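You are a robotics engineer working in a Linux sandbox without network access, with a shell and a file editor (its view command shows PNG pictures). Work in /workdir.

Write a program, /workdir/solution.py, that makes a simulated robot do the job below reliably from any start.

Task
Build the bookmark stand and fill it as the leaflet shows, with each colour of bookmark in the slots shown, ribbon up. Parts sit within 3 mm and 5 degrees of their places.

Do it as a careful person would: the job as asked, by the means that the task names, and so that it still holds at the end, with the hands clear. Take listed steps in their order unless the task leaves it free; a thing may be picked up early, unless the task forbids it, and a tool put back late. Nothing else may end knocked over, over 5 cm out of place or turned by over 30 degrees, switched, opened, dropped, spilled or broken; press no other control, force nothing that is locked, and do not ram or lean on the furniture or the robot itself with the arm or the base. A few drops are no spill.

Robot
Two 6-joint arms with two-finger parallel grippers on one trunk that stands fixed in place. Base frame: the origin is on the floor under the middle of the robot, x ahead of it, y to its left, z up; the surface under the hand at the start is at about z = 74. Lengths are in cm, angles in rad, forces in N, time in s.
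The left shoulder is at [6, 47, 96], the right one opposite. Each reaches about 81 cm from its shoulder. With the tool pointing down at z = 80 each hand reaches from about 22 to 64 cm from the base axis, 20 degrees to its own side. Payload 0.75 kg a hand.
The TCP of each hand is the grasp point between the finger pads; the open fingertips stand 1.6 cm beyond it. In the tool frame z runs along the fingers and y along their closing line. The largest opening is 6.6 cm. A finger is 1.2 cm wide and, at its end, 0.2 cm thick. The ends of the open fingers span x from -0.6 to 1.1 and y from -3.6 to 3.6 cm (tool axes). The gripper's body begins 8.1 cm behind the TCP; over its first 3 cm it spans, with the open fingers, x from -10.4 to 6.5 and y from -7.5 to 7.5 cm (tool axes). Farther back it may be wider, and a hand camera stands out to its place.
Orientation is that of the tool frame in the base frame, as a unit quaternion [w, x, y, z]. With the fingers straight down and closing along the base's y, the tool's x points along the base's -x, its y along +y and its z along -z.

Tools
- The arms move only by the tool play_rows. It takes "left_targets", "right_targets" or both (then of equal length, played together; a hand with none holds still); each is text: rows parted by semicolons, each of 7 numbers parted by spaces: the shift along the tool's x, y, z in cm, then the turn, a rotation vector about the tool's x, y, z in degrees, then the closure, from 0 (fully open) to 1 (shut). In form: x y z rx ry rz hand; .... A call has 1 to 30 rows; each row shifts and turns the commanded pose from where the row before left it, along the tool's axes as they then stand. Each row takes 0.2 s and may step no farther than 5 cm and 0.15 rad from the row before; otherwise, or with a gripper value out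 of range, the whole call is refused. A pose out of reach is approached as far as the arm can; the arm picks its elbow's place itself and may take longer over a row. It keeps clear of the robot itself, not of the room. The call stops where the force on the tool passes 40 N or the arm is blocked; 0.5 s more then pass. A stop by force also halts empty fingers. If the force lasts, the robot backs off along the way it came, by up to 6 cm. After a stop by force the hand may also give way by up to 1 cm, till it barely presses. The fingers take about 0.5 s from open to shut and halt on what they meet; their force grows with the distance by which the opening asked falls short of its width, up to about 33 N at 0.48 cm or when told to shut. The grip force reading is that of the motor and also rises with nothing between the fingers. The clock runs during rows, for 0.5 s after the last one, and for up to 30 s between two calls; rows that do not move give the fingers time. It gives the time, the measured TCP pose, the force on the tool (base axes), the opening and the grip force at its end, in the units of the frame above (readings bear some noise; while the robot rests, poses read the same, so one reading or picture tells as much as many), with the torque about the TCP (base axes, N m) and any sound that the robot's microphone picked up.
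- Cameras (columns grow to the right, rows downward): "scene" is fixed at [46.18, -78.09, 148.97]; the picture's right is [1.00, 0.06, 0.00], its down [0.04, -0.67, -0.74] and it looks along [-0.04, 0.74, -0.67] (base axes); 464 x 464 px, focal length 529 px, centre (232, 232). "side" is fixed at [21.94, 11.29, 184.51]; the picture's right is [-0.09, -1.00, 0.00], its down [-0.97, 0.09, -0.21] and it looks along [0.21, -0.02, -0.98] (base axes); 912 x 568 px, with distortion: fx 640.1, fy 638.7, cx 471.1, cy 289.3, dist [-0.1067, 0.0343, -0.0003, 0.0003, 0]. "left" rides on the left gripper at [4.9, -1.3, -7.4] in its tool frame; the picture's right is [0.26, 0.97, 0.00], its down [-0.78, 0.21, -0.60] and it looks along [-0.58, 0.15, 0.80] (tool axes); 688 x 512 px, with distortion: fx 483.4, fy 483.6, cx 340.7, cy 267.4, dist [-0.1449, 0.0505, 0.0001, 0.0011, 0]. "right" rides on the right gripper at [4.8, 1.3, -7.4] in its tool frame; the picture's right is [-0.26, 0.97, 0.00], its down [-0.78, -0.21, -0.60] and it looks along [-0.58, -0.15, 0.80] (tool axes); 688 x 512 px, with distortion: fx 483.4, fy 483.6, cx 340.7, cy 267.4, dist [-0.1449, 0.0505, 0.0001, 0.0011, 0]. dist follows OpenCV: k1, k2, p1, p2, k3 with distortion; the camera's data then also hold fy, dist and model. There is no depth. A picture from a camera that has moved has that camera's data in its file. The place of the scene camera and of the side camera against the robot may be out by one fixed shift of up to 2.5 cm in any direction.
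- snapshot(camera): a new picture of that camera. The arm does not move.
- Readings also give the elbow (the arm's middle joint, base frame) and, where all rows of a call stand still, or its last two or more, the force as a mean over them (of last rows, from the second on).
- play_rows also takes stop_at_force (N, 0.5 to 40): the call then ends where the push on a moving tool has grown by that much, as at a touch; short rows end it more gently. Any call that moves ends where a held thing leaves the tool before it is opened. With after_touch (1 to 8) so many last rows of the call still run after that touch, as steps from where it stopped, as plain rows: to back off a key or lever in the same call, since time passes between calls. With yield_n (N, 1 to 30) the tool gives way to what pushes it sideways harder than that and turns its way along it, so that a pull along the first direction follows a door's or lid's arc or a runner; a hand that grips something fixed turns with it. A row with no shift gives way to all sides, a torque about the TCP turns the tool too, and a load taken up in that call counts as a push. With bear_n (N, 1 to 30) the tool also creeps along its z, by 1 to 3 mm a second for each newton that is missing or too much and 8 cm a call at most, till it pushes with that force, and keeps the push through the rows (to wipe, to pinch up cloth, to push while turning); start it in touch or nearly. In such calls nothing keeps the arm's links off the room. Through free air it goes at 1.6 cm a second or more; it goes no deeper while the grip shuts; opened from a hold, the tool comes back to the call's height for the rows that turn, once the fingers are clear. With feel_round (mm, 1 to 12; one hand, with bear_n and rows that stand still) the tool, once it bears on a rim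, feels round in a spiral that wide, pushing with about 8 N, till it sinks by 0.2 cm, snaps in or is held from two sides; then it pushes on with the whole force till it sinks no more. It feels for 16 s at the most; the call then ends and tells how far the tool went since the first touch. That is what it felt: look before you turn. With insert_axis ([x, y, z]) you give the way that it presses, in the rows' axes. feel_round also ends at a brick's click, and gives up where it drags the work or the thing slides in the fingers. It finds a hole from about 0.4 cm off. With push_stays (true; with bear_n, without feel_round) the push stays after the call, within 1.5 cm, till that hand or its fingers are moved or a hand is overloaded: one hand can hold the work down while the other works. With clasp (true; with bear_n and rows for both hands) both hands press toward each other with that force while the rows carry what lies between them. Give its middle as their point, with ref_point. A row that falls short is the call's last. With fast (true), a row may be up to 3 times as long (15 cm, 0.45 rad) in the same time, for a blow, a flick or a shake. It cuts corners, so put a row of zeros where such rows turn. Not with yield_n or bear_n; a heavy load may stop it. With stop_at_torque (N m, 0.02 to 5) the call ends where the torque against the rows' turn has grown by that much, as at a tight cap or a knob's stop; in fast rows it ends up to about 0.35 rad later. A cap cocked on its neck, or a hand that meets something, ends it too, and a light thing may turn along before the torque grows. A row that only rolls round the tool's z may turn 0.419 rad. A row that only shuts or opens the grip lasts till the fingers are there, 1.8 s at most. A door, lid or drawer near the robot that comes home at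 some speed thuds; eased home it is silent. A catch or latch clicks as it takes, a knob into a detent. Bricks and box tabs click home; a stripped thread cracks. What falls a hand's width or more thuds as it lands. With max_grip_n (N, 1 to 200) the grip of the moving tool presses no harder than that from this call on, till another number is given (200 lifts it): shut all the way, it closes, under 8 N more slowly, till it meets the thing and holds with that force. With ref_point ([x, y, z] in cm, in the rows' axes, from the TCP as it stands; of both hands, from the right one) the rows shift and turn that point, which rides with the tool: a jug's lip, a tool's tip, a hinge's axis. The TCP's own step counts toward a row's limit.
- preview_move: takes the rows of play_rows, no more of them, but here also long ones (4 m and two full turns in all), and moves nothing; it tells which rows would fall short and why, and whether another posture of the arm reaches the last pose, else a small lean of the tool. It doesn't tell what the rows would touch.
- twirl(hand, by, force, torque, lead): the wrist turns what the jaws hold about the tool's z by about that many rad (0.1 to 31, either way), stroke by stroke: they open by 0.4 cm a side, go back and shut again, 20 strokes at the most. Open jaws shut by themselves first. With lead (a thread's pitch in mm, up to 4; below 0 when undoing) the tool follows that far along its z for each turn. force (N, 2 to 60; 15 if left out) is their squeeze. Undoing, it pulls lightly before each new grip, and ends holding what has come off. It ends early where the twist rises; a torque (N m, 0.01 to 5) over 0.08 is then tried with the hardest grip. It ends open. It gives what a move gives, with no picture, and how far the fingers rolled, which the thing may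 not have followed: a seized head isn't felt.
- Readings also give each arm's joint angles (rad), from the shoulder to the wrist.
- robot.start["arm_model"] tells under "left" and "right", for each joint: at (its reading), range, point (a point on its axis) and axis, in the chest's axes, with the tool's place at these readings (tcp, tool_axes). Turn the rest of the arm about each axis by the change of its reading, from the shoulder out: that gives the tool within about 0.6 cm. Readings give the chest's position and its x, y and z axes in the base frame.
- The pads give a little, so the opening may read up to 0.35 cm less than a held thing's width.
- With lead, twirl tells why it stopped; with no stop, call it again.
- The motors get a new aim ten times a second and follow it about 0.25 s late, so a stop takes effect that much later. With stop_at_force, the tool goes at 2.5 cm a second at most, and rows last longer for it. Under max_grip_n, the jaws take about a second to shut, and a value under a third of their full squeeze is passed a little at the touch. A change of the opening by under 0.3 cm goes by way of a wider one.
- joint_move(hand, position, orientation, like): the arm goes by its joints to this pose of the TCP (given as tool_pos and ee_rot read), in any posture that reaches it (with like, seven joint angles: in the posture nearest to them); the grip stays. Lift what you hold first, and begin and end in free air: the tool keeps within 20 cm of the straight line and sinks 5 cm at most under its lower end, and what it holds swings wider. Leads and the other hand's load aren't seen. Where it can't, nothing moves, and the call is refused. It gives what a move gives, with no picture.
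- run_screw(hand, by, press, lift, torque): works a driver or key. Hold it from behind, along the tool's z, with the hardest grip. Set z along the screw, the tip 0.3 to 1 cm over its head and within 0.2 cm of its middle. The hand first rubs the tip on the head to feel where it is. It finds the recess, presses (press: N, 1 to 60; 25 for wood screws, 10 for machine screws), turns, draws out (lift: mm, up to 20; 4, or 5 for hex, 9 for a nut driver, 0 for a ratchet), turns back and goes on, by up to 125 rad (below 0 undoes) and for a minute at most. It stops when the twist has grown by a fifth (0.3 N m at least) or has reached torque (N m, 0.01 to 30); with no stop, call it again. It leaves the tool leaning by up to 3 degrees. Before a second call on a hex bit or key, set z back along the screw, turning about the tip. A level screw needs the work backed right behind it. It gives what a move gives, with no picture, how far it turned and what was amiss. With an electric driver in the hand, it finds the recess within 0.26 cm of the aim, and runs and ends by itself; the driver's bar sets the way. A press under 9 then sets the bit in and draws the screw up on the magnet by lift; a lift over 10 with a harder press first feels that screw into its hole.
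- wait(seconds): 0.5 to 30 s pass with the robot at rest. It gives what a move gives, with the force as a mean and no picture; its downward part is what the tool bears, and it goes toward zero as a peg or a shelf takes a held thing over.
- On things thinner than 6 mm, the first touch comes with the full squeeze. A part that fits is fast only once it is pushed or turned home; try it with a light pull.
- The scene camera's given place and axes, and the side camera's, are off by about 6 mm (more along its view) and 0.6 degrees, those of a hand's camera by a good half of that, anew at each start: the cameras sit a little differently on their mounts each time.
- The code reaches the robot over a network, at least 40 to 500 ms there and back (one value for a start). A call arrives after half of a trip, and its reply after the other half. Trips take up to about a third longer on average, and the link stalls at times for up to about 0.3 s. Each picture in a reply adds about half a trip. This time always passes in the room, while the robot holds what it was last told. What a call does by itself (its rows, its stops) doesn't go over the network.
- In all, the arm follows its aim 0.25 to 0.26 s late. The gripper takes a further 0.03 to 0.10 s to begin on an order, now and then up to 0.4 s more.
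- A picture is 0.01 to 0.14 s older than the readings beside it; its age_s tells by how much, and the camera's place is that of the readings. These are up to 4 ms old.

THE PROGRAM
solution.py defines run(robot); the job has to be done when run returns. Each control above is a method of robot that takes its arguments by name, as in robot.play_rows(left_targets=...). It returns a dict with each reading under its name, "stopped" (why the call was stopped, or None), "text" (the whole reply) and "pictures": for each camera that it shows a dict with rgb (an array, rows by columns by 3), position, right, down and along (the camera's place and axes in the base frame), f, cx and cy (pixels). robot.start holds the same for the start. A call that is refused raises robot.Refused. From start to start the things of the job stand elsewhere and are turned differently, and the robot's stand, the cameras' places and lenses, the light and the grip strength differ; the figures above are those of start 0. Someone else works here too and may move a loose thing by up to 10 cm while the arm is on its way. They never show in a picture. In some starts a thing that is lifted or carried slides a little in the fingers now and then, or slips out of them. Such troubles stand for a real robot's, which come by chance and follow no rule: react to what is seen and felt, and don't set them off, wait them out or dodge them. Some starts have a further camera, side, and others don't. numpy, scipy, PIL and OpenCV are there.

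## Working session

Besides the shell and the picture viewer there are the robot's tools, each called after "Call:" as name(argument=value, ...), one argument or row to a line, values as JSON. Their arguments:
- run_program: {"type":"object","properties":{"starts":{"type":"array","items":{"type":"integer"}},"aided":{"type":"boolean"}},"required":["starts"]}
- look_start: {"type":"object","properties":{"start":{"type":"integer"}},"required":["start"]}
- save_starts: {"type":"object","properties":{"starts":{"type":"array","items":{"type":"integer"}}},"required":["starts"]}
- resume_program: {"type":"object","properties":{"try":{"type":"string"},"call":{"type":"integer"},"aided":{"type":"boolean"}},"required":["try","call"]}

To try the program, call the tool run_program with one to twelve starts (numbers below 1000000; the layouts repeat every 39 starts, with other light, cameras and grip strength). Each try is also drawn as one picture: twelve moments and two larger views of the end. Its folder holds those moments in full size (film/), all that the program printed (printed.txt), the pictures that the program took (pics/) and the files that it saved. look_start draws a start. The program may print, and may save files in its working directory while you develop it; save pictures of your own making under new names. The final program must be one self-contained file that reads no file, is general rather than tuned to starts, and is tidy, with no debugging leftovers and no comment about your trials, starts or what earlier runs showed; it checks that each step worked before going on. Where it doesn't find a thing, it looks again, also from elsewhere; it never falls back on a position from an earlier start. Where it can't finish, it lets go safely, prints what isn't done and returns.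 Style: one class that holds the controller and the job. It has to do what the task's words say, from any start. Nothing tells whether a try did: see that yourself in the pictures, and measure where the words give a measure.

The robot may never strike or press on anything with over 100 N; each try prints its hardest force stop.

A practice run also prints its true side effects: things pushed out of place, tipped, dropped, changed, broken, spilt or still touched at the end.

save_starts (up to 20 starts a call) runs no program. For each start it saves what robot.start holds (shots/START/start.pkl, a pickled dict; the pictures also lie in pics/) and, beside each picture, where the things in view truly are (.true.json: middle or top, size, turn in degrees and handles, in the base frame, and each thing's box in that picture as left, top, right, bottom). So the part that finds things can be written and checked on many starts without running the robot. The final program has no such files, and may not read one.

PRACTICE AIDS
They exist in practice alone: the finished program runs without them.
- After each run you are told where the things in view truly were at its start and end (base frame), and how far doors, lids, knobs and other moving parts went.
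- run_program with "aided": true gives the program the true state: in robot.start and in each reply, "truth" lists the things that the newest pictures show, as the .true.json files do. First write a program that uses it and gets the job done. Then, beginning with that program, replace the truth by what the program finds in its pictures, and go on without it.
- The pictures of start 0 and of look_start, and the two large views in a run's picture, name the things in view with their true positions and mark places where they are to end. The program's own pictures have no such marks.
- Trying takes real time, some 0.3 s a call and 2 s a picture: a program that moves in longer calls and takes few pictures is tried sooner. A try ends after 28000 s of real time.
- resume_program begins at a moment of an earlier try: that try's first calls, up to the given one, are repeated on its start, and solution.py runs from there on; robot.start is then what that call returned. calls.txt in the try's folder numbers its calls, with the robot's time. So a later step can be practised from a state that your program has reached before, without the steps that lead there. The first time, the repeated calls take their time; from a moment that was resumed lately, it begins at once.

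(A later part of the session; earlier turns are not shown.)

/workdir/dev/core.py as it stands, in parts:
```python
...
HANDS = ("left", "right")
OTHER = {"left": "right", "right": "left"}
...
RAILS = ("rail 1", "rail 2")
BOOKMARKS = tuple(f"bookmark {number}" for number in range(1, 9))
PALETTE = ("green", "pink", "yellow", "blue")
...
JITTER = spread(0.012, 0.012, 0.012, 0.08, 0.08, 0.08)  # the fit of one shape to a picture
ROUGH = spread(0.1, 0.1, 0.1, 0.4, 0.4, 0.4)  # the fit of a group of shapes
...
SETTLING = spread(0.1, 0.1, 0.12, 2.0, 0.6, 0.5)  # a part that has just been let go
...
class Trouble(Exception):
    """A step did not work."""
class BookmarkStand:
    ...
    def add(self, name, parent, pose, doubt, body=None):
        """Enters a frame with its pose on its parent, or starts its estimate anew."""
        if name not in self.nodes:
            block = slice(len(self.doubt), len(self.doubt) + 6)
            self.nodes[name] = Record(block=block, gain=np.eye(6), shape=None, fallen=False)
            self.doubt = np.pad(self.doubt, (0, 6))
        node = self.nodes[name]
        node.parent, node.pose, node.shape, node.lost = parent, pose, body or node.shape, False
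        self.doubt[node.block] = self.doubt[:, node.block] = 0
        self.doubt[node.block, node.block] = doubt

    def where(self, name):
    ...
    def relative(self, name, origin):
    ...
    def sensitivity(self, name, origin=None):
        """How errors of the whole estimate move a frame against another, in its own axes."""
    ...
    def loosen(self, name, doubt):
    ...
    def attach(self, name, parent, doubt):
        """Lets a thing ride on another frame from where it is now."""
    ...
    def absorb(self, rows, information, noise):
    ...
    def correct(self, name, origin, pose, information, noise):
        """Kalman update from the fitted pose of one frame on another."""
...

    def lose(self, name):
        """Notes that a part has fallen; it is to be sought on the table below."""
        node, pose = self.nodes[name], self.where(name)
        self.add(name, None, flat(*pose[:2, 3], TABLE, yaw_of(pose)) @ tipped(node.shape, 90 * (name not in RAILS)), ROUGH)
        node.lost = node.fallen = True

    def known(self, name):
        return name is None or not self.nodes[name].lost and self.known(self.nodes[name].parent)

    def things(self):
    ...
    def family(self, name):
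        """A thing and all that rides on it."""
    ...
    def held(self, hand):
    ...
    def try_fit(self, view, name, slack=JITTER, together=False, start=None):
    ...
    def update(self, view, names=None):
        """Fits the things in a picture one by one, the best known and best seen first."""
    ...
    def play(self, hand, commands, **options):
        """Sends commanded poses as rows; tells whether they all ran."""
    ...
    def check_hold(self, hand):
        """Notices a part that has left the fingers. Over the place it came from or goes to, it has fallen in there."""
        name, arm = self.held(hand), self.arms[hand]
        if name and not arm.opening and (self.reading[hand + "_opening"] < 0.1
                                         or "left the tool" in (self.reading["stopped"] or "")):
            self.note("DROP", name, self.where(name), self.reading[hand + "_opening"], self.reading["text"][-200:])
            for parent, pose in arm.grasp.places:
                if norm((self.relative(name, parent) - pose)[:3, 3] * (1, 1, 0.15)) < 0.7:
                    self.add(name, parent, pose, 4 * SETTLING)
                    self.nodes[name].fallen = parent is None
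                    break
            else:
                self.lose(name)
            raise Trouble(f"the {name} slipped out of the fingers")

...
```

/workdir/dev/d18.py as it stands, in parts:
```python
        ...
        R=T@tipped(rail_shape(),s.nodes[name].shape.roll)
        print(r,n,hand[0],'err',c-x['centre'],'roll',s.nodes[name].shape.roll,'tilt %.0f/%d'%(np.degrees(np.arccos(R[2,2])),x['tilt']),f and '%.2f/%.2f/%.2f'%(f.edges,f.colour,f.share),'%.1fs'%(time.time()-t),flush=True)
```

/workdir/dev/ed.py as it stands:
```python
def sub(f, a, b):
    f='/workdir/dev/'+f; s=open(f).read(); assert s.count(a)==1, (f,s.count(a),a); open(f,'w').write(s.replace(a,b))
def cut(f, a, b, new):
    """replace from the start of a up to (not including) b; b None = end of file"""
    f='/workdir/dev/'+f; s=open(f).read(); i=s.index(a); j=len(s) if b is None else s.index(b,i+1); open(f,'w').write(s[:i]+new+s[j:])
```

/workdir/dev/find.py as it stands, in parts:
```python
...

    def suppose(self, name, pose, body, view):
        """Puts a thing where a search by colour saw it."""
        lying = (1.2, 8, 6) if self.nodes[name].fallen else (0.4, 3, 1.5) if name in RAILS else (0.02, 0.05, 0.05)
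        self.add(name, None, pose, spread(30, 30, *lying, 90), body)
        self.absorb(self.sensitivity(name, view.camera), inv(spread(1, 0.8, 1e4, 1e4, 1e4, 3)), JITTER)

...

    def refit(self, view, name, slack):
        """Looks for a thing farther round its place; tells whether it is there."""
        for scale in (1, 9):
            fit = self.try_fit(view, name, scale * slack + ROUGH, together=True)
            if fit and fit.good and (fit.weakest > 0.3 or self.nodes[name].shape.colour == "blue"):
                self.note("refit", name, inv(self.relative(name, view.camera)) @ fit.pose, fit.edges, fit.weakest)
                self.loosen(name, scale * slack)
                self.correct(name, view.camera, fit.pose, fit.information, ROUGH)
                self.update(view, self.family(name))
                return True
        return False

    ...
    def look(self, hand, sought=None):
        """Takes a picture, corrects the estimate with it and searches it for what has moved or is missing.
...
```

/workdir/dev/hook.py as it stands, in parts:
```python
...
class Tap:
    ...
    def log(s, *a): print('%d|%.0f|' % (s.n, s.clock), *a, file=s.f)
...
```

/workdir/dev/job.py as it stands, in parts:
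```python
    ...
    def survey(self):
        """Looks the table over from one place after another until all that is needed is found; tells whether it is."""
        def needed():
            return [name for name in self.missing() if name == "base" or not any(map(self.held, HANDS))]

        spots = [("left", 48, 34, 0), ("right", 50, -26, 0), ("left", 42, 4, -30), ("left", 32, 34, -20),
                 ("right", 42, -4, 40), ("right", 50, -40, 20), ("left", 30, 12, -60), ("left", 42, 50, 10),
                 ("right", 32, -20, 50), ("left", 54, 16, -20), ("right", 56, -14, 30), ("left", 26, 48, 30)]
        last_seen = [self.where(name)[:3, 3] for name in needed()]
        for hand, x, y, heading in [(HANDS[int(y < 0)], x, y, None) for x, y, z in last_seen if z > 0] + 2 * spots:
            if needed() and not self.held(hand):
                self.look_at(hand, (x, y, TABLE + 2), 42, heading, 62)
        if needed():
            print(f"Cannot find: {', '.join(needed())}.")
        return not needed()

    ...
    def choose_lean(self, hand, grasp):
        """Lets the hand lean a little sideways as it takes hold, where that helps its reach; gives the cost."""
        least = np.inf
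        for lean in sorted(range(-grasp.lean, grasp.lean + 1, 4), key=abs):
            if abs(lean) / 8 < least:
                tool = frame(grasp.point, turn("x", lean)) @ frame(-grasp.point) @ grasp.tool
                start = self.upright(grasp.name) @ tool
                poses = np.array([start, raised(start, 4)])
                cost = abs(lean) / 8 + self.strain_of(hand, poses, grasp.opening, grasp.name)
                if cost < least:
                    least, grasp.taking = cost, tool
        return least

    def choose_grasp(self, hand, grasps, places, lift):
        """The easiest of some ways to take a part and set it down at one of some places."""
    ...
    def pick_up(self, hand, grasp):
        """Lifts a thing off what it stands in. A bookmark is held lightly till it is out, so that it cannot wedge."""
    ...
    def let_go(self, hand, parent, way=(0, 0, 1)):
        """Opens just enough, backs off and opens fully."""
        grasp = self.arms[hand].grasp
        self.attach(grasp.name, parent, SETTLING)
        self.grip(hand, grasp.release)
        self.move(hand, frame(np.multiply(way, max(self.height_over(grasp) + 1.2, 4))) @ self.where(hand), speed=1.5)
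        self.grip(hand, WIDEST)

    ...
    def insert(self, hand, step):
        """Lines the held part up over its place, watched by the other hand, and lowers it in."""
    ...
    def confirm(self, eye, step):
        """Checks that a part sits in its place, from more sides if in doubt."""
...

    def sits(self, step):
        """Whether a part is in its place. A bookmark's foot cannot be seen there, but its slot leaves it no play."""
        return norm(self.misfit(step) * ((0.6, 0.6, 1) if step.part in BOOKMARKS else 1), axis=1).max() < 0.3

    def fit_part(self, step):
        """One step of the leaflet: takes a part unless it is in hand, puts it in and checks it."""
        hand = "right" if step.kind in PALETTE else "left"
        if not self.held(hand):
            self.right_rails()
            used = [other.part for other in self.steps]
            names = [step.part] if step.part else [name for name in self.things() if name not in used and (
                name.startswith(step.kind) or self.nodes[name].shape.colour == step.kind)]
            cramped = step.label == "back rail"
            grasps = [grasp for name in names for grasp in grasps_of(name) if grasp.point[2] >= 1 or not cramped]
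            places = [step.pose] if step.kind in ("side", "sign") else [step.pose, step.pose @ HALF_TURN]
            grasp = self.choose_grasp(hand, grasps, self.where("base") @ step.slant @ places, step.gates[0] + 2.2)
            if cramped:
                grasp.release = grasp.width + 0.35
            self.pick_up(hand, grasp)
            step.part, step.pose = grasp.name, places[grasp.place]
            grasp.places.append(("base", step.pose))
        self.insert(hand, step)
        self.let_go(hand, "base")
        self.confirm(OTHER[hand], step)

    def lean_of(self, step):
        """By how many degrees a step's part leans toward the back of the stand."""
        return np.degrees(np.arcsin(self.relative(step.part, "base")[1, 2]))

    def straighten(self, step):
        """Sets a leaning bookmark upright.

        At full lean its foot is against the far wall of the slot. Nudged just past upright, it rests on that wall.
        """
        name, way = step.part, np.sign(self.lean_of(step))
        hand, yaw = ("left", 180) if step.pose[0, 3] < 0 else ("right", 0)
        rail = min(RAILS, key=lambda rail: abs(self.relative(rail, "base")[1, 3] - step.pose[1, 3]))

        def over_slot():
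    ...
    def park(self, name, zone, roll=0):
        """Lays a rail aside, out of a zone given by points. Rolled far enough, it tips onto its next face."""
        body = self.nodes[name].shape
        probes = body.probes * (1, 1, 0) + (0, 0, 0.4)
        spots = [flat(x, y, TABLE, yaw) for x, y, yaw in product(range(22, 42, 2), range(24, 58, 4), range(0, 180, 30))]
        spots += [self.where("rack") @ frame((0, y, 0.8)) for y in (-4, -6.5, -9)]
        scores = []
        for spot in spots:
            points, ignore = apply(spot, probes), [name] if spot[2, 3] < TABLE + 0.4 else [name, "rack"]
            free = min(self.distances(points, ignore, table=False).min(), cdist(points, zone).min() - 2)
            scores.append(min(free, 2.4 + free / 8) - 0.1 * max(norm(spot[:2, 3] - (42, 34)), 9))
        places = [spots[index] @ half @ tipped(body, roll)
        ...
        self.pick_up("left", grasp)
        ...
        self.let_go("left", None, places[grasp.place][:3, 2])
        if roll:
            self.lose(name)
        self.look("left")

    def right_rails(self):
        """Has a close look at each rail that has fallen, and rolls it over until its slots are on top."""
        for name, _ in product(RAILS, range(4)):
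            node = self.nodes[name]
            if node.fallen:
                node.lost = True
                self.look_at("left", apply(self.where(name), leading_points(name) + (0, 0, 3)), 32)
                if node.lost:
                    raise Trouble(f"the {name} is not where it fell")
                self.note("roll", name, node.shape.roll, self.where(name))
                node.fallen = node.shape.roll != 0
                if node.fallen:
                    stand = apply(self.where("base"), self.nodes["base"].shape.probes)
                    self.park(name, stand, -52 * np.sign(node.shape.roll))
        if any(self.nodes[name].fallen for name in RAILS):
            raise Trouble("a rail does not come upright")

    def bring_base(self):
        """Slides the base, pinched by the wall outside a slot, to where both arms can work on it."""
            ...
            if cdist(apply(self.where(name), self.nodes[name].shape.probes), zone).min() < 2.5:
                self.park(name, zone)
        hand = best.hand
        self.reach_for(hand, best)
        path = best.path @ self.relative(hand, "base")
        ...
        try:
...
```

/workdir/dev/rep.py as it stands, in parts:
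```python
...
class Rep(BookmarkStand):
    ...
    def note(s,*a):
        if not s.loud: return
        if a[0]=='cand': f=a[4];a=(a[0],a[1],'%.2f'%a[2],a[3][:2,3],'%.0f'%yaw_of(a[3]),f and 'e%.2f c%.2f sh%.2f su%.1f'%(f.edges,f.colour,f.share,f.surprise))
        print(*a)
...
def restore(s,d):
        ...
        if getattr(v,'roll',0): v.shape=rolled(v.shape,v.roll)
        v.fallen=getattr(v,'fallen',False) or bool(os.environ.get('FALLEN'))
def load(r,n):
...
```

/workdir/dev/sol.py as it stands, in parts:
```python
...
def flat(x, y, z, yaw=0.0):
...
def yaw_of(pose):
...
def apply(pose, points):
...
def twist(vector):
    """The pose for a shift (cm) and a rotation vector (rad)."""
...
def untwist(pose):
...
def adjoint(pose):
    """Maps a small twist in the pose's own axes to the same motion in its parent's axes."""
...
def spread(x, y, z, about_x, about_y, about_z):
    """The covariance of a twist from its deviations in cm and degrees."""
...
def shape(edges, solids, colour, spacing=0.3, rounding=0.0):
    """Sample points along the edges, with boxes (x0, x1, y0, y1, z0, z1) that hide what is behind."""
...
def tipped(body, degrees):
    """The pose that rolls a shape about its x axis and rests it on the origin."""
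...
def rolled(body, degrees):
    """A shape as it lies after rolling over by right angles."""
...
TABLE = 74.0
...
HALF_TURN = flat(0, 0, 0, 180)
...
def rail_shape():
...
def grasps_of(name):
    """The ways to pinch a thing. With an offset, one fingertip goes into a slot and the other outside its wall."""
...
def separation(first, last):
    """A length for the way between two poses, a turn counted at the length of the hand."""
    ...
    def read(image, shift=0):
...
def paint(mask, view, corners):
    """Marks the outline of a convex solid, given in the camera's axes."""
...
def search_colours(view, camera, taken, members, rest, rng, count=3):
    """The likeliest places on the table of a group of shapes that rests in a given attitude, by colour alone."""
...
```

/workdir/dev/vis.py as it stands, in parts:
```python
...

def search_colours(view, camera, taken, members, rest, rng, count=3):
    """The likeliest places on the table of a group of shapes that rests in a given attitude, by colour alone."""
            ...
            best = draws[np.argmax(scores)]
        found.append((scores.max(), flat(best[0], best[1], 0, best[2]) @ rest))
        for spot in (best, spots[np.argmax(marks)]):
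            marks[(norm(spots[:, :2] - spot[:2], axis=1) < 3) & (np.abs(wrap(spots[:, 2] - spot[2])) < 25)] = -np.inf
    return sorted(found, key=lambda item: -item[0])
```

View /workdir/my/m.jpg

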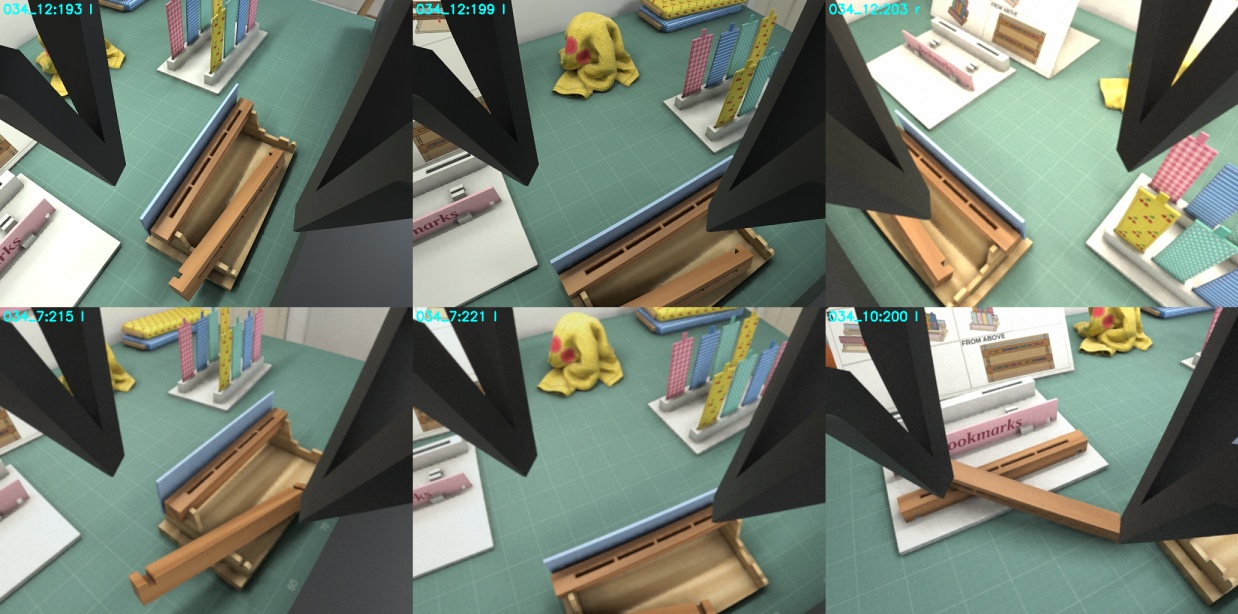

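```bash
cd /workdir/dev; python3 - <<'E'
from ed import *
cut('find.py','    def suppose(','    def refit(','''    def guesses(self, view, name):
        """Poses and shapes that a search by colour suggests for a thing. A fallen rail may lie anyhow, on anything."""
        node, last_place = self.nodes[name], self.where(name)
        bodies, heights, rolls = [node.shape], [0.4 * (name in RAILS)], [0]
        if node.tumbled:
            bodies, heights, rolls = [rolled(rail_shape(), roll) for roll in (0, 90, 180, -90)], [0.4, 3, 5.6], [0, -30, 30]
        taken = np.zeros_like(view.covered)
        for other in self.things():
            body = self.nodes[other].shape
            if other in RAILS or body.colour != "white" and not node.tumbled:
                paint(taken, view, apply(self.relative(other, view.camera), body.points))
        members = [(self.nodes[member].shape, self.relative(member, name)) for member in self.family(name)]
        poses = [last_place] if last_place[2, 3] > 0 else []
        for height in heights:
            spots = search_colours(view, self.where(view.camera), taken, members, flat(0, 0, TABLE + height), self.rng)
            poses += [pose @ tipped(node.shape, roll) for (score, pose), roll in product(spots[:3 // len(rolls)], rolls) if score > 0.08]
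        return product(poses, bodies)

    def suppose(self, name, pose, body, view):
        """Puts a thing where a search by colour saw it, which tells nothing along the line of sight."""
        lying = (1.2, 9, 7) if self.nodes[name].tumbled else (0.4, 3, 1.5) if name in RAILS else (0.02, 0.05, 0.05)
        self.add(name, None, pose, spread(30, 30, *lying, 90), body)
        eye = self.relative(view.camera, name)[:3, 3]
        toward_eye = adjoint(twist((0, 0, 0, np.arctan2(eye[1], eye[2]) * self.nodes[name].tumbled, 0, 0)))
        self.absorb(toward_eye @ self.sensitivity(name, view.camera), inv(spread(1, 0.8, 1e4, 1e4, 1e4, 3)), JITTER)

    def discover(self, view, name):
        """Searches a picture for a thing and what rides on it."""
        node, last_place, doubt, found = self.nodes[name], self.where(name), self.doubt.copy(), []
        twins = [self.relative(rail, view.camera) for rail in RAILS if name in RAILS and self.known(rail)]
        share, match = 0.8 if node.tumbled else 0.45, 0.28 if self.family(name)[1:] else 0.55
        for pose, body in self.guesses(view, name):
            self.suppose(name, pose, body, view)
            fit = None
            for _ in range(2):
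                fit = self.try_fit(view, name, ROUGH, together=True, start=fit and fit.pose)
                self.note("cand", name + "/%d" % body.roll, pose[2, 3], pose, fit)
                if not fit or any(norm((inv(twin) @ fit.pose)[:3, 3] * (0.1, 1, 1)) < 1.5 for twin in twins):
                    break
                if fit.good and fit.share > share and fit.edges * fit.colour > match:
                    found.append((fit.edges * fit.colour * fit.share, pose, body, fit))
                if fit.edges > 0.8 or fit.colour < 0.35:
                    break
        node.pose, node.lost, self.doubt = last_place, True, doubt
        if found:
            _, pose, body, fit = max(found, key=lambda item: item[0])
            self.suppose(name, pose, body, view)
            self.correct(name, view.camera, fit.pose, fit.information, ROUGH)
            self.update(view, self.family(name))
            if name == "rack" and "room" not in self.nodes:
                self.add("room", None, flat(*self.where("rack")[:3, 3], -90), JITTER)

''')
sub('core.py','fallen=False','tumbled=False')
sub('core.py','        node.lost = node.fallen = True\n','        node.lost, node.tumbled = True, name in RAILS\n')
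sub('core.py','self.nodes[name].fallen = parent is None','self.nodes[name].tumbled = name in RAILS and parent is None')
import re
s=open('job.py').read().replace('.fallen','.tumbled');open('job.py','w').write(s)
sub('rep.py',"v.fallen=getattr(v,'fallen',False) or","v.tumbled=getattr(v,'tumbled',False) or n in RAILS and getattr(v,'fallen',False) or n in RAILS and")
sub('d18.py','.fallen','.tumbled')
E
python3 build.py
(OMP_NUM_THREADS=1 python3 d18.py 034_7:212:216 034_8:120:143 034_11:204:209 > /tmp/a.txt & OMP_NUM_THREADS=1 python3 d18.py 034_10:172:177 034_10:188:202 034_12:190:194 034_9:131:136 > /tmp/b.txt; wait); cat /tmp/a.txt /tmp/b.txt
```

```text
034_7 215 l err [ 0.29  0.05 -0.08] roll -90 tilt 154/153 0.85/0.82/0.89 4.6s
034_8 123 l err [-0.24 -0.04  0.19] roll 0 tilt 1/0 0.93/0.97/1.00 3.9s
034_8 125 l err [ 2.36 -2.48 -4.64] roll 90 tilt 98/0 0.42/0.94/1.00 3.9s
034_8 129 l err [-0.22 -0.06  0.15] roll 0 tilt 0/0 0.96/0.96/0.95 4.4s
034_8 133 l err [ 1.01 -1.91 -5.7 ] roll 90 tilt 63/0 1.00/0.94/1.00 3.6s
034_8 137 l err [-0.25 -0.05  0.16] roll 0 tilt 1/0 0.96/0.96/1.00 4.2s
034_8 139 l err [-0.28 -0.34 -0.41] roll 0 tilt 3/0 0.95/0.96/0.83 3.3s
034_8 143 l err [-0.24 -0.07  0.12] roll 0 tilt 0/0 0.95/0.96/0.94 4.6s
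034_11 207 l err [0.28 0.07 0.14] roll 90 tilt 68/69 0.91/0.96/1.00 4.2s
034_11 209 l err [0.59 0.06 0.05] roll -90 tilt 61/69 0.88/0.94/1.00 4.6s
034_10 175 l err [ 2.48 -0.88 -2.26] roll 0 tilt 31/11 0.87/0.99/0.98 4.5s
034_10 177 l err [-0.11 -0.25  0.1 ] roll 0 tilt 11/11 0.95/0.91/0.93 4.1s
034_10 192 l err [-0.08 -0.24  0.04] roll 90 tilt 99/99 0.95/0.96/0.99 4.6s
034_10 194 l err [-0.62 -1.93 -4.32] roll 90 tilt 126/0 0.47/0.97/0.87 2.7s
034_10 196 l - 2
034_10 200 l - 2
034_10 202 l - 2
034_12 193 l err [ 0.12 -0.02 -0.15] roll 90 tilt 68/68 0.90/0.95/1.00 4.4s
034_9 134 l err [-0.55  0.18 -0.07] roll 90 tilt 89/90 0.87/0.77/1.00 4.7s
034_9 136 l err [-0.47  0.14 -0.26] roll -90 tilt 89/90 0.88/0.72/1.00 5.5s
```

```bash
cd /workdir/dev; python3 - <<'E'
from ed import *
sub('find.py','''        share, match = 0.8 if node.tumbled else 0.45, 0.28 if self.family(name)[1:] else 0.55
''','''        match = 0.28 if self.family(name)[1:] else 0.55
''')
sub('find.py','''                if fit.good and fit.share > share and fit.edges * fit.colour > match:
                    found.append((fit.edges * fit.colour * fit.share, pose, body, fit))
''','''                whole = fit.share > 0.8 and fit.amount > 80 and fit.edges > 0.75 if node.tumbled else fit.share > 0.45
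                if fit.good and whole and fit.edges * fit.colour > match:
                    found.append((fit.edges * fit.colour * fit.share, pose, body, fit))
''')
sub('d18.py',"'%.2f/%.2f/%.2f'%(f.edges,f.colour,f.share)","'%.2f/%.2f/%.2f a%.0f w%.2f'%(f.edges,f.colour,f.share,f.amount,f.weakest)")
sub('rep.py',"'e%.2f c%.2f sh%.2f su%.1f'%(f.edges,f.colour,f.share,f.surprise)","'e%.2f c%.2f sh%.2f su%.1f a%.0f w%.2f'%(f.edges,f.colour,f.share,f.surprise,f.amount,f.weakest)")
E
python3 build.py
(OMP_NUM_THREADS=1 python3 d18.py 034_7:132:137 034_7:155:157 034_7:212:216 034_8:120:143 034_11:204:209 > /tmp/a.txt & OMP_NUM_THREADS=1 python3 d18.py 034_10:172:177 034_10:188:214 034_12:190:194 034_9:131:136 > /tmp/b.txt; wait); cat /tmp/a.txt /tmp/b.txt
```

```text
034_7 135 l err [0.29 0.02 0.03] roll -90 tilt 80/90 0.86/0.89/1.00 a106 w0.67 4.1s
034_7 137 l err [ 0.26 -0.07 -0.34] roll -90 tilt 89/90 0.84/0.81/1.00 a179 w0.74 4.4s
034_7 157 l err [ 1.96  0.24 -2.51] roll 90 tilt 33/0 0.67/0.76/1.00 a210 w0.27 4.3s
034_7 215 l err [ 0.29  0.05 -0.08] roll -90 tilt 154/153 0.85/0.82/0.89 a187 w0.80 4.8s
034_8 123 l err [-0.24 -0.04  0.19] roll 0 tilt 1/0 0.93/0.97/1.00 a210 w0.84 3.5s
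034_8 125 l err [-0.21 -0.06  0.15] roll 0 tilt 0/0 0.95/0.96/0.91 a212 w0.80 4.4s
034_8 129 l err [-0.22 -0.06  0.15] roll 0 tilt 0/0 0.96/0.96/0.95 a228 w0.80 5.1s
034_8 133 l err [-0.21 -0.29 -0.21] roll 0 tilt 1/0 0.94/0.95/1.00 a179 w0.81 4.7s
034_8 137 l err [-0.25 -0.05  0.16] roll 0 tilt 1/0 0.96/0.96/1.00 a208 w0.87 3.7s
034_8 139 l err [-0.28 -0.34 -0.41] roll 0 tilt 3/0 0.95/0.96/0.83 a161 w0.71 3.8s
034_8 143 l err [-0.24 -0.07  0.12] roll 0 tilt 0/0 0.95/0.96/0.94 a218 w0.83 4.3s
034_11 207 l err [0.28 0.07 0.14] roll 90 tilt 68/69 0.91/0.96/1.00 a99 w0.74 5.3s
034_11 209 l err [0.59 0.06 0.05] roll -90 tilt 61/69 0.88/0.94/1.00 a126 w0.72 5.4s
034_10 175 l err [ 2.48 -0.88 -2.26] roll 0 tilt 31/11 0.87/0.99/0.98 a115 w0.17 3.8s
034_10 177 l err [-0.11 -0.25  0.1 ] roll 0 tilt 11/11 0.95/0.91/0.93 a237 w0.91 4.1s
034_10 192 l err [-0.08 -0.24  0.04] roll 90 tilt 99/99 0.95/0.96/0.99 a130 w0.80 4.2s
034_10 194 l - 2
034_10 196 l - 2
034_10 200 l - 2
034_10 202 l - 2
034_10 206 l - 2
034_10 208 l - 2
034_10 212 l err [-0.61 -2.23 -1.23] roll 90 tilt 117/99 0.66/0.95/0.83 a73 w0.10 4.1s
034_10 214 l - 2
034_12 193 l err [ 0.12 -0.02 -0.15] roll 90 tilt 68/68 0.90/0.95/1.00 a183 w0.78 6.8s
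034_9 134 l err [-0.55  0.18 -0.07] roll 90 tilt 89/90 0.87/0.77/1.00 a167 w0.78 5.0s
034_9 136 l err [-0.47  0.14 -0.26] roll -90 tilt 89/90 0.88/0.72/1.00 a206 w0.79 5.5s
```

```bash
cd /workdir/dev; cat > d19.py <<'E'
import glob,re,sys,numpy as np,collections
np.set_printoptions(linewidth=200,suppress=True,precision=2)
D=collections.defaultdict(list);N=collections.Counter()
for d in sum((glob.glob('/workdir/runs/%s_*'%r) for r in sys.argv[1:]),[]):
    last={};cnt=collections.Counter()
    for l in open(d+'/log.txt'):
        m=re.search(r'PLACED (.*?) \[(.*)\]',l)
        if m: last[m.group(1)]=np.array(m.group(2).split(),float);cnt[m.group(1)]+=1
    for k,v in last.items():
        kk=k if 'book' not in k else k[-9:];D[kk].append(v);N[kk,cnt[k]]+=1
for k,v in D.items(): print(k,len(v),'max',np.abs(v).max(0),'sd',np.std(v,0),'looks',[N[k,i] for i in (1,2,3,4)])
E
python3 d19.py 027 029 030 031
```

```text
right side 36 max [0.21 0.1  0.16 0.71 0.44 0.57] sd [0.06 0.04 0.06 0.25 0.17 0.2 ] looks [36, 0, 0, 0]
left side 36 max [0.08 0.11 0.12 0.74 0.45 0.5 ] sd [0.04 0.06 0.04 0.22 0.16 0.2 ] looks [36, 0, 0, 0]
back board 36 max [0.09 0.14 0.09 0.91 0.24 0.37] sd [0.05 0.04 0.03 0.24 0.09 0.12] looks [36, 0, 0, 0]
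back rail 36 max [0.12 0.25 0.12 5.08 0.3  0.38] sd [0.05 0.08 0.04 1.5  0.09 0.15] looks [32, 1, 3, 0]
front rail 34 max [0.08 0.11 0.09 1.29 0.31 0.36] sd [0.03 0.06 0.04 0.49 0.11 0.17] looks [33, 1, 0, 0]
sign 34 max [0.12 0.2  0.19 3.09 0.42 0.49] sd [0.05 0.07 0.07 1.05 0.21 0.24] looks [30, 2, 2, 0]
front row 136 max [0.19 0.2  0.21 5.04 1.1  0.63] sd [0.08 0.07 0.05 2.66 0.27 0.24] looks [133, 3, 0, 0]
 back row 136 max [0.25 0.24 0.21 5.3  1.21 0.88] sd [0.1  0.09 0.08 2.95 0.31 0.29] looks [123, 8, 4, 1]
```

```bash
cd /workdir/dev; python3 - <<'E'
from ed import *
sub('find.py','fit.share > 0.8 and fit.amount > 80 and fit.edges > 0.75 if node.tumbled else fit.share > 0.45','fit.share > 0.7 and fit.amount > 70 and fit.weakest > 0.55 if node.tumbled else fit.share > 0.45')
sub('find.py','''        bodies, heights, rolls = [node.shape], [0.4 * (name in RAILS)], [0]
        if node.tumbled:
            bodies, heights, rolls = [rolled(rail_shape(), roll) for roll in (0, 90, 180, -90)], [0.4, 3, 5.6], [0, -30, 30]
''','''        bodies, heights, tilts, count = [node.shape], [0.4 * (name in RAILS)], [np.eye(4)], 3
        if node.tumbled:
            bodies = [rolled(rail_shape(), roll) for roll in (0, 90, 180, -90)]
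            heights, tilts, count = [0.4, 2, 3.8, 5.6], [tipped(node.shape, roll) for roll in (0, -30, 30)], 1
''')
cut('find.py','''        for height in heights:
            spots =''','        return product(poses','''        for height in heights:
            rest = flat(0, 0, TABLE + height)
            spots = search_colours(view, self.where(view.camera), taken, members, rest, self.rng, count)
            poses += [spot @ tilt for spot, tilt in product(spots, tilts)]
''')
sub('vis.py','rest, rng, count=3):','rest, rng, count):')
sub('vis.py','''        found.append((scores.max(), flat(best[0], best[1], 0, best[2]) @ rest))
''','''        if scores.max() > 0.08:
            found.append(flat(best[0], best[1], 0, best[2]) @ rest)
''')
sub('vis.py','    return sorted(found, key=lambda item: -item[0])','    return found')
sub('core.py','''                    self.nodes[name].tumbled = name in RAILS and parent is None
''','')
cut('core.py','    def lose(','    def known(','''    def lose(self, name):
        """Notes that a part has fallen; it is to be sought on the table below."""
        node, pose = self.nodes[name], self.where(name)
        lying = tipped(node.shape, 0 if name in RAILS else 90)
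        self.add(name, None, flat(*pose[:2, 3], TABLE, yaw_of(pose)) @ lying, ROUGH)
        node.lost, node.tumbled = True, name in RAILS

''')
sub('core.py','''                if norm((self.relative(name, parent) - pose)''','''                if parent and norm((self.relative(name, parent) - pose)''')
sub('job.py','''        last_seen = [self.where(name)[:3, 3] for name in needed()]
        for hand, x, y, heading in [(HANDS[int(y < 0)], x, y, None) for x, y, z in last_seen if z > 0] + 2 * spots:
''','''        last_seen = [self.where(name)[:3, 3] for name in needed()]
        nearby = [(HANDS[int(y < 0)], x, y, heading) for heading in (None, 30, -30) for x, y, z in last_seen if z > 0]
        for hand, x, y, heading in 2 * (nearby + spots):
''')
sub('job.py','''        self.attach(grasp.name, parent, SETTLING)
''','''        self.attach(grasp.name, parent, SETTLING)
        self.nodes[grasp.name].tumbled = False
''')
cut('job.py','    def sits(','    def lean_of(','''    def sits(self, step):
        """Whether a part is in its place. A bookmark's foot cannot be seen there, but its slot leaves it no play."""
        misfit = norm(self.misfit(step) * ((0.6, 0.6, 1) if step.part in BOOKMARKS else 1), axis=1).max()
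        return misfit < 0.3 and abs(self.lean_of(step)) < 8

    def take_part(self, hand, step):
        """Picks up the part for a step, unless it has fallen into its place."""
        places = [step.pose] if step.kind in ("side", "sign") else [step.pose, step.pose @ HALF_TURN]
        if step.part:
            step.pose = min(places, key=lambda place: separation(place, self.relative(step.part, "base")))
            if self.sits(step):
                return
        used, cramped = [other.part for other in self.steps], step.label == "back rail"
        names = [step.part] if step.part else [name for name in self.things() if name not in used and (
            name.startswith(step.kind) or self.nodes[name].shape.colour == step.kind)]
        grasps = [grasp for name in names for grasp in grasps_of(name) if grasp.point[2] >= 1 or not cramped]
        grasp = self.choose_grasp(hand, grasps, self.where("base") @ step.slant @ places, step.gates[0] + 2.2)
        if cramped:
            grasp.release = grasp.width + 0.35
        self.pick_up(hand, grasp)
        step.part, step.pose = grasp.name, places[grasp.place]
        grasp.places.append(("base", step.pose))

    def fit_part(self, step):
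        """One step of the leaflet: takes a part unless it is in hand, puts it in and checks it."""
        hand = "right" if step.kind in PALETTE else "left"
        if not self.held(hand):
            self.right_rails()
            self.take_part(hand, step)
        if self.held(hand):
            self.insert(hand, step)
            self.let_go(hand, "base")
            node, drop = self.nodes[step.part], untwist(inv(step.slant @ step.pose) @ step.pose)
            node.pose = node.pose @ twist(drop)
            self.loosen(step.part, np.outer(drop, drop) / 3)
        self.confirm(OTHER[hand], step)

''')
cut('job.py','''        if roll:
            self.lose(name)''','    def bring_base(','''
    def right_rails(self):
        """Rolls a rail that has fallen over until its slots are on top."""
        for name in 4 * RAILS:
            roll = self.nodes[name].shape.roll
            if roll:
                self.note("roll", name, roll, self.where(name))
                self.park(name, apply(self.where("base"), self.nodes["base"].shape.probes), -52 * np.sign(roll))
                self.lose(name)
                if not self.survey():
                    raise Trouble(f"the {name} has rolled away")
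        if any(self.nodes[name].shape.roll for name in RAILS):
            raise Trouble("a rail does not come upright")

''')
sub('job.py','''                self.park(name, zone)
''','''                self.park(name, zone)
                self.look("left")
''')
E
python3 build.py; cat disc.py | cut -c1-200; cat rs.py | cut -c1-200
```

```text
"""recall of discover() on early pictures"""
from rep import *
import time
Rep.loud=False;L=pickle.load(open('layouts.pkl','rb'));tot={};t0=time.time()
for r in sys.argv[1:]:
    k=int(r.split('_')[1])%39;lim=min([int(l.split('|')[0]) for l in open(rundir(r)+'/log.txt') if ' slide ' in l]+[40])
    for n in [n for n in nums(r) if 2<n<=lim]:
        s,h,p=load(r,n)
        for name in ('rack','holder','base',*RAILS): s.nodes[name].lost=True
        for b in BOOKMARKS: s.nodes[b].shape.colour='green pink yellow blue'
        v=s.look(h)
        for name in ('rack','holder','base',*RAILS):
            c={'base':'pine','rail':'orange'}.get(name.split()[0],name);P=[T for cc,T in L[k] if cc==c]
            near=lambda T,m:s.known(m) and norm((T-s.where(m))[:2,3])<3.5 and abs(wrap(yaw_of(T)-yaw_of(s.where(m)),180))<8
            if s.known(name) and not any(near(T,name) for T in P): print('FALSE',r,n,name)
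            T=P[name=='rail 2'];sh=visible_edges(v,s.nodes[name].shape,inv(s.where(v.camera))@T,[]).share
            if sh>.6:
                ok=any(near(T,m) for m in (RAILS if name in RAILS else [name]));tot.setdefault(c,[]).append(ok)
                if not ok: print('miss',r,n,name,'%.2f'%sh,end='; ')
print('\n',{k:(sum(v),len(v)) for k,v in tot.items()},'%.0fs'%(time.time()-t0))
"""replay the pictures before the first grasp with a new prior"""
from rep import *
import sol
Rep.loud=False
TN={'rack':('wood parts board',1.9),'holder':('bookmark holder',1.6),'base':('stand base',.7),'rail':('slotted rail',1.1)}
def go(r,sd):
    ns=nums(r);stop=min(int(l.split('|')[0]) for l in open(rundir(r)+'/log.txt') if '| at grasp' in l)
    s,h,p=load(r,ns[2]);refits=[]
    s.note=lambda *a: refits.append(a[1]) if a[0]=='refit' else None
    for a in HANDS: i=s.nodes[a+' joints'].block.stop-1;s.doubt[i,i]+=np.radians(sd)**2-np.radians(1)**2
    tr={}
    for n in ns[2:]:
        if n>stop: break
        o,h,p=load(r,n);s.reading=o.reading;s.robot.pics[h]=p
        s.set_angles(OTHER[h],forward(s.links[OTHER[h]],o.arms[OTHER[h]].angles)[0]);s.look(h)
        for t in o.truth: tr[t['name'],round(t['centre'][0]/3),round(t['centre'][1]/3)]=t
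    errs=[]
    for n in ('rack','holder','base',*RAILS):
        key,dz=TN[n.split()[0]];c=apply(s.where(n),(0,0,dz));x=min((t for t in tr.values() if t['name'].endswith(key)),key=lambda x:norm(c-x['centre']),default=dict(centre=c+99,yaw=0))
        errs.append('%.1f/%.0f'%(norm(c-x['centre']),wrap(yaw_of(s.where(n))-x['yaw'],180)) if s.known(n) else 'LOST')
    return ' '.join(errs)+' spin %.1f %.1f refits %d'%(*[np.degrees(s.arms[a].offsets[5]) for a in HANDS],len(refits))
for r in sys.argv[1:]: print(r,go(r,1),'||',go(r,3.2),flush=True)
```

```bash
cd /workdir/dev; (OMP_NUM_THREADS=1 python3 disc.py 030_78 030_79 030_80 030_81 030_83 030_84 030_85 030_86 030_87 030_88 030_89 > /tmp/a.txt 2>&1 & OMP_NUM_THREADS=1 python3 d18.py 034_7:132:137 034_7:155:157 034_7:212:216 034_8:120:125 034_10:172:177 034_10:188:202 034_12:190:194 > /tmp/b.txt 2>&1; OMP_NUM_THREADS=1 python3 dry.py 3 10 >> /tmp/b.txt 2>&1; wait); cat /tmp/a.txt /tmp/b.txt | cut -c1-600; python3 build.py exp12.py
```

```text
miss 030_84 5 base 0.64; miss 030_84 5 rail 2 1.00; 
 {'rack': (13, 13), 'orange': (25, 26), 'holder': (29, 29), 'pine': (12, 13)} 101s
034_7 135 l err [ 0.37  0.04 -0.01] roll -90 tilt 75/90 0.89/0.91/1.00 a101 w0.63 7.1s
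034_7 137 l err [ 0.24 -0.07 -0.33] roll -90 tilt 89/90 0.83/0.81/1.00 a179 w0.73 7.6s
034_7 157 l err [0.24 0.04 0.21] roll 0 tilt 2/0 0.92/0.80/1.00 a228 w0.80 5.5s
034_7 215 l err [0.21 0.08 0.04] roll 180 tilt 154/153 0.84/0.81/0.89 a188 w0.76 5.7s
034_8 123 l err [-0.15 -0.06  0.13] roll 0 tilt 1/0 0.94/0.97/1.00 a210 w0.87 5.3s
034_8 125 l err [-0.24 -0.02  0.21] roll 0 tilt 0/0 0.96/0.96/0.91 a213 w0.84 5.9s
034_10 175 l err [-0.35 -0.09  0.48] roll 0 tilt 10/11 0.95/0.94/0.90 a184 w0.79 6.4s
034_10 177 l err [-0.11 -0.25  0.11] roll 0 tilt 11/11 0.95/0.91/0.93 a237 w0.88 5.0s
034_10 192 l err [-0.08 -0.19  0.03] roll -90 tilt 100/99 0.93/0.96/0.99 a130 w0.77 5.6s
034_10 194 l - 2
034_10 196 l - 2
034_10 200 l - 2
034_10 202 l - 2
034_12 193 l err [ 0.12 -0.02 -0.16] roll 90 tilt 68/68 0.91/0.95/1.00 a183 w0.81 6.7s
3 8s 2203 r c1.5 sp0.9 r1:0,0/89/1.7 s1:15,0/0/0.6 s2:15,12/0/1.8 bb:0,0/-90/0.0 r1:0,0/-90/3.0 r2:0,4/-90/2.7 sign:0,0/-90/0.0 b2:-15,0/-90/0.1 b4:-10,0/-90/0.0 b1:-10,0/-90/0.0 b3:-10,0/-90/0.0 b8:-25,0/-90/0.2 b6:-15,0/-90/0.0 b7:-10,0/-90/0.0 b5:-10,0/-90/0.0 n7 n6 n5 n4 n3 n2 n1 n0
10 7s 2266 r c1.5 sp0.8 r1:0,0/59/1.7 r2:0,0/-89/1.7 s1:15,0/0/0.3 s2:20,8/0/1.6 bb:0,0/-89/0.0 r1:0,0/-89/3.0 r2:0,0/-89/2.2 sign:0,0/-89/0.0 b2:-15,0/-89/0.1 b4:-10,0/-89/0.0 b1:-10,0/-89/0.0 b3:-10,0/-89/0.0 b8:-25,0/-89/0.2 b6:-15,0/-89/0.0 b7:-10,0/-89/0.0 b5:-10,0/-89/0.0 n7 n6 n5 n4 n3 n2 n1 n0
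```

```bash
cd /workdir/dev; python3 - <<'E'
from ed import *
sub('job.py','''            if abs(lean) / 8 < least:
''','''            levering = abs(lean) * grasp.width / 5
            if levering < least:
''')
sub('job.py','cost = abs(lean) / 8 + self.strain_of','cost = levering + self.strain_of')
E
python3 build.py exp12.py
```

```text
(no output)
```

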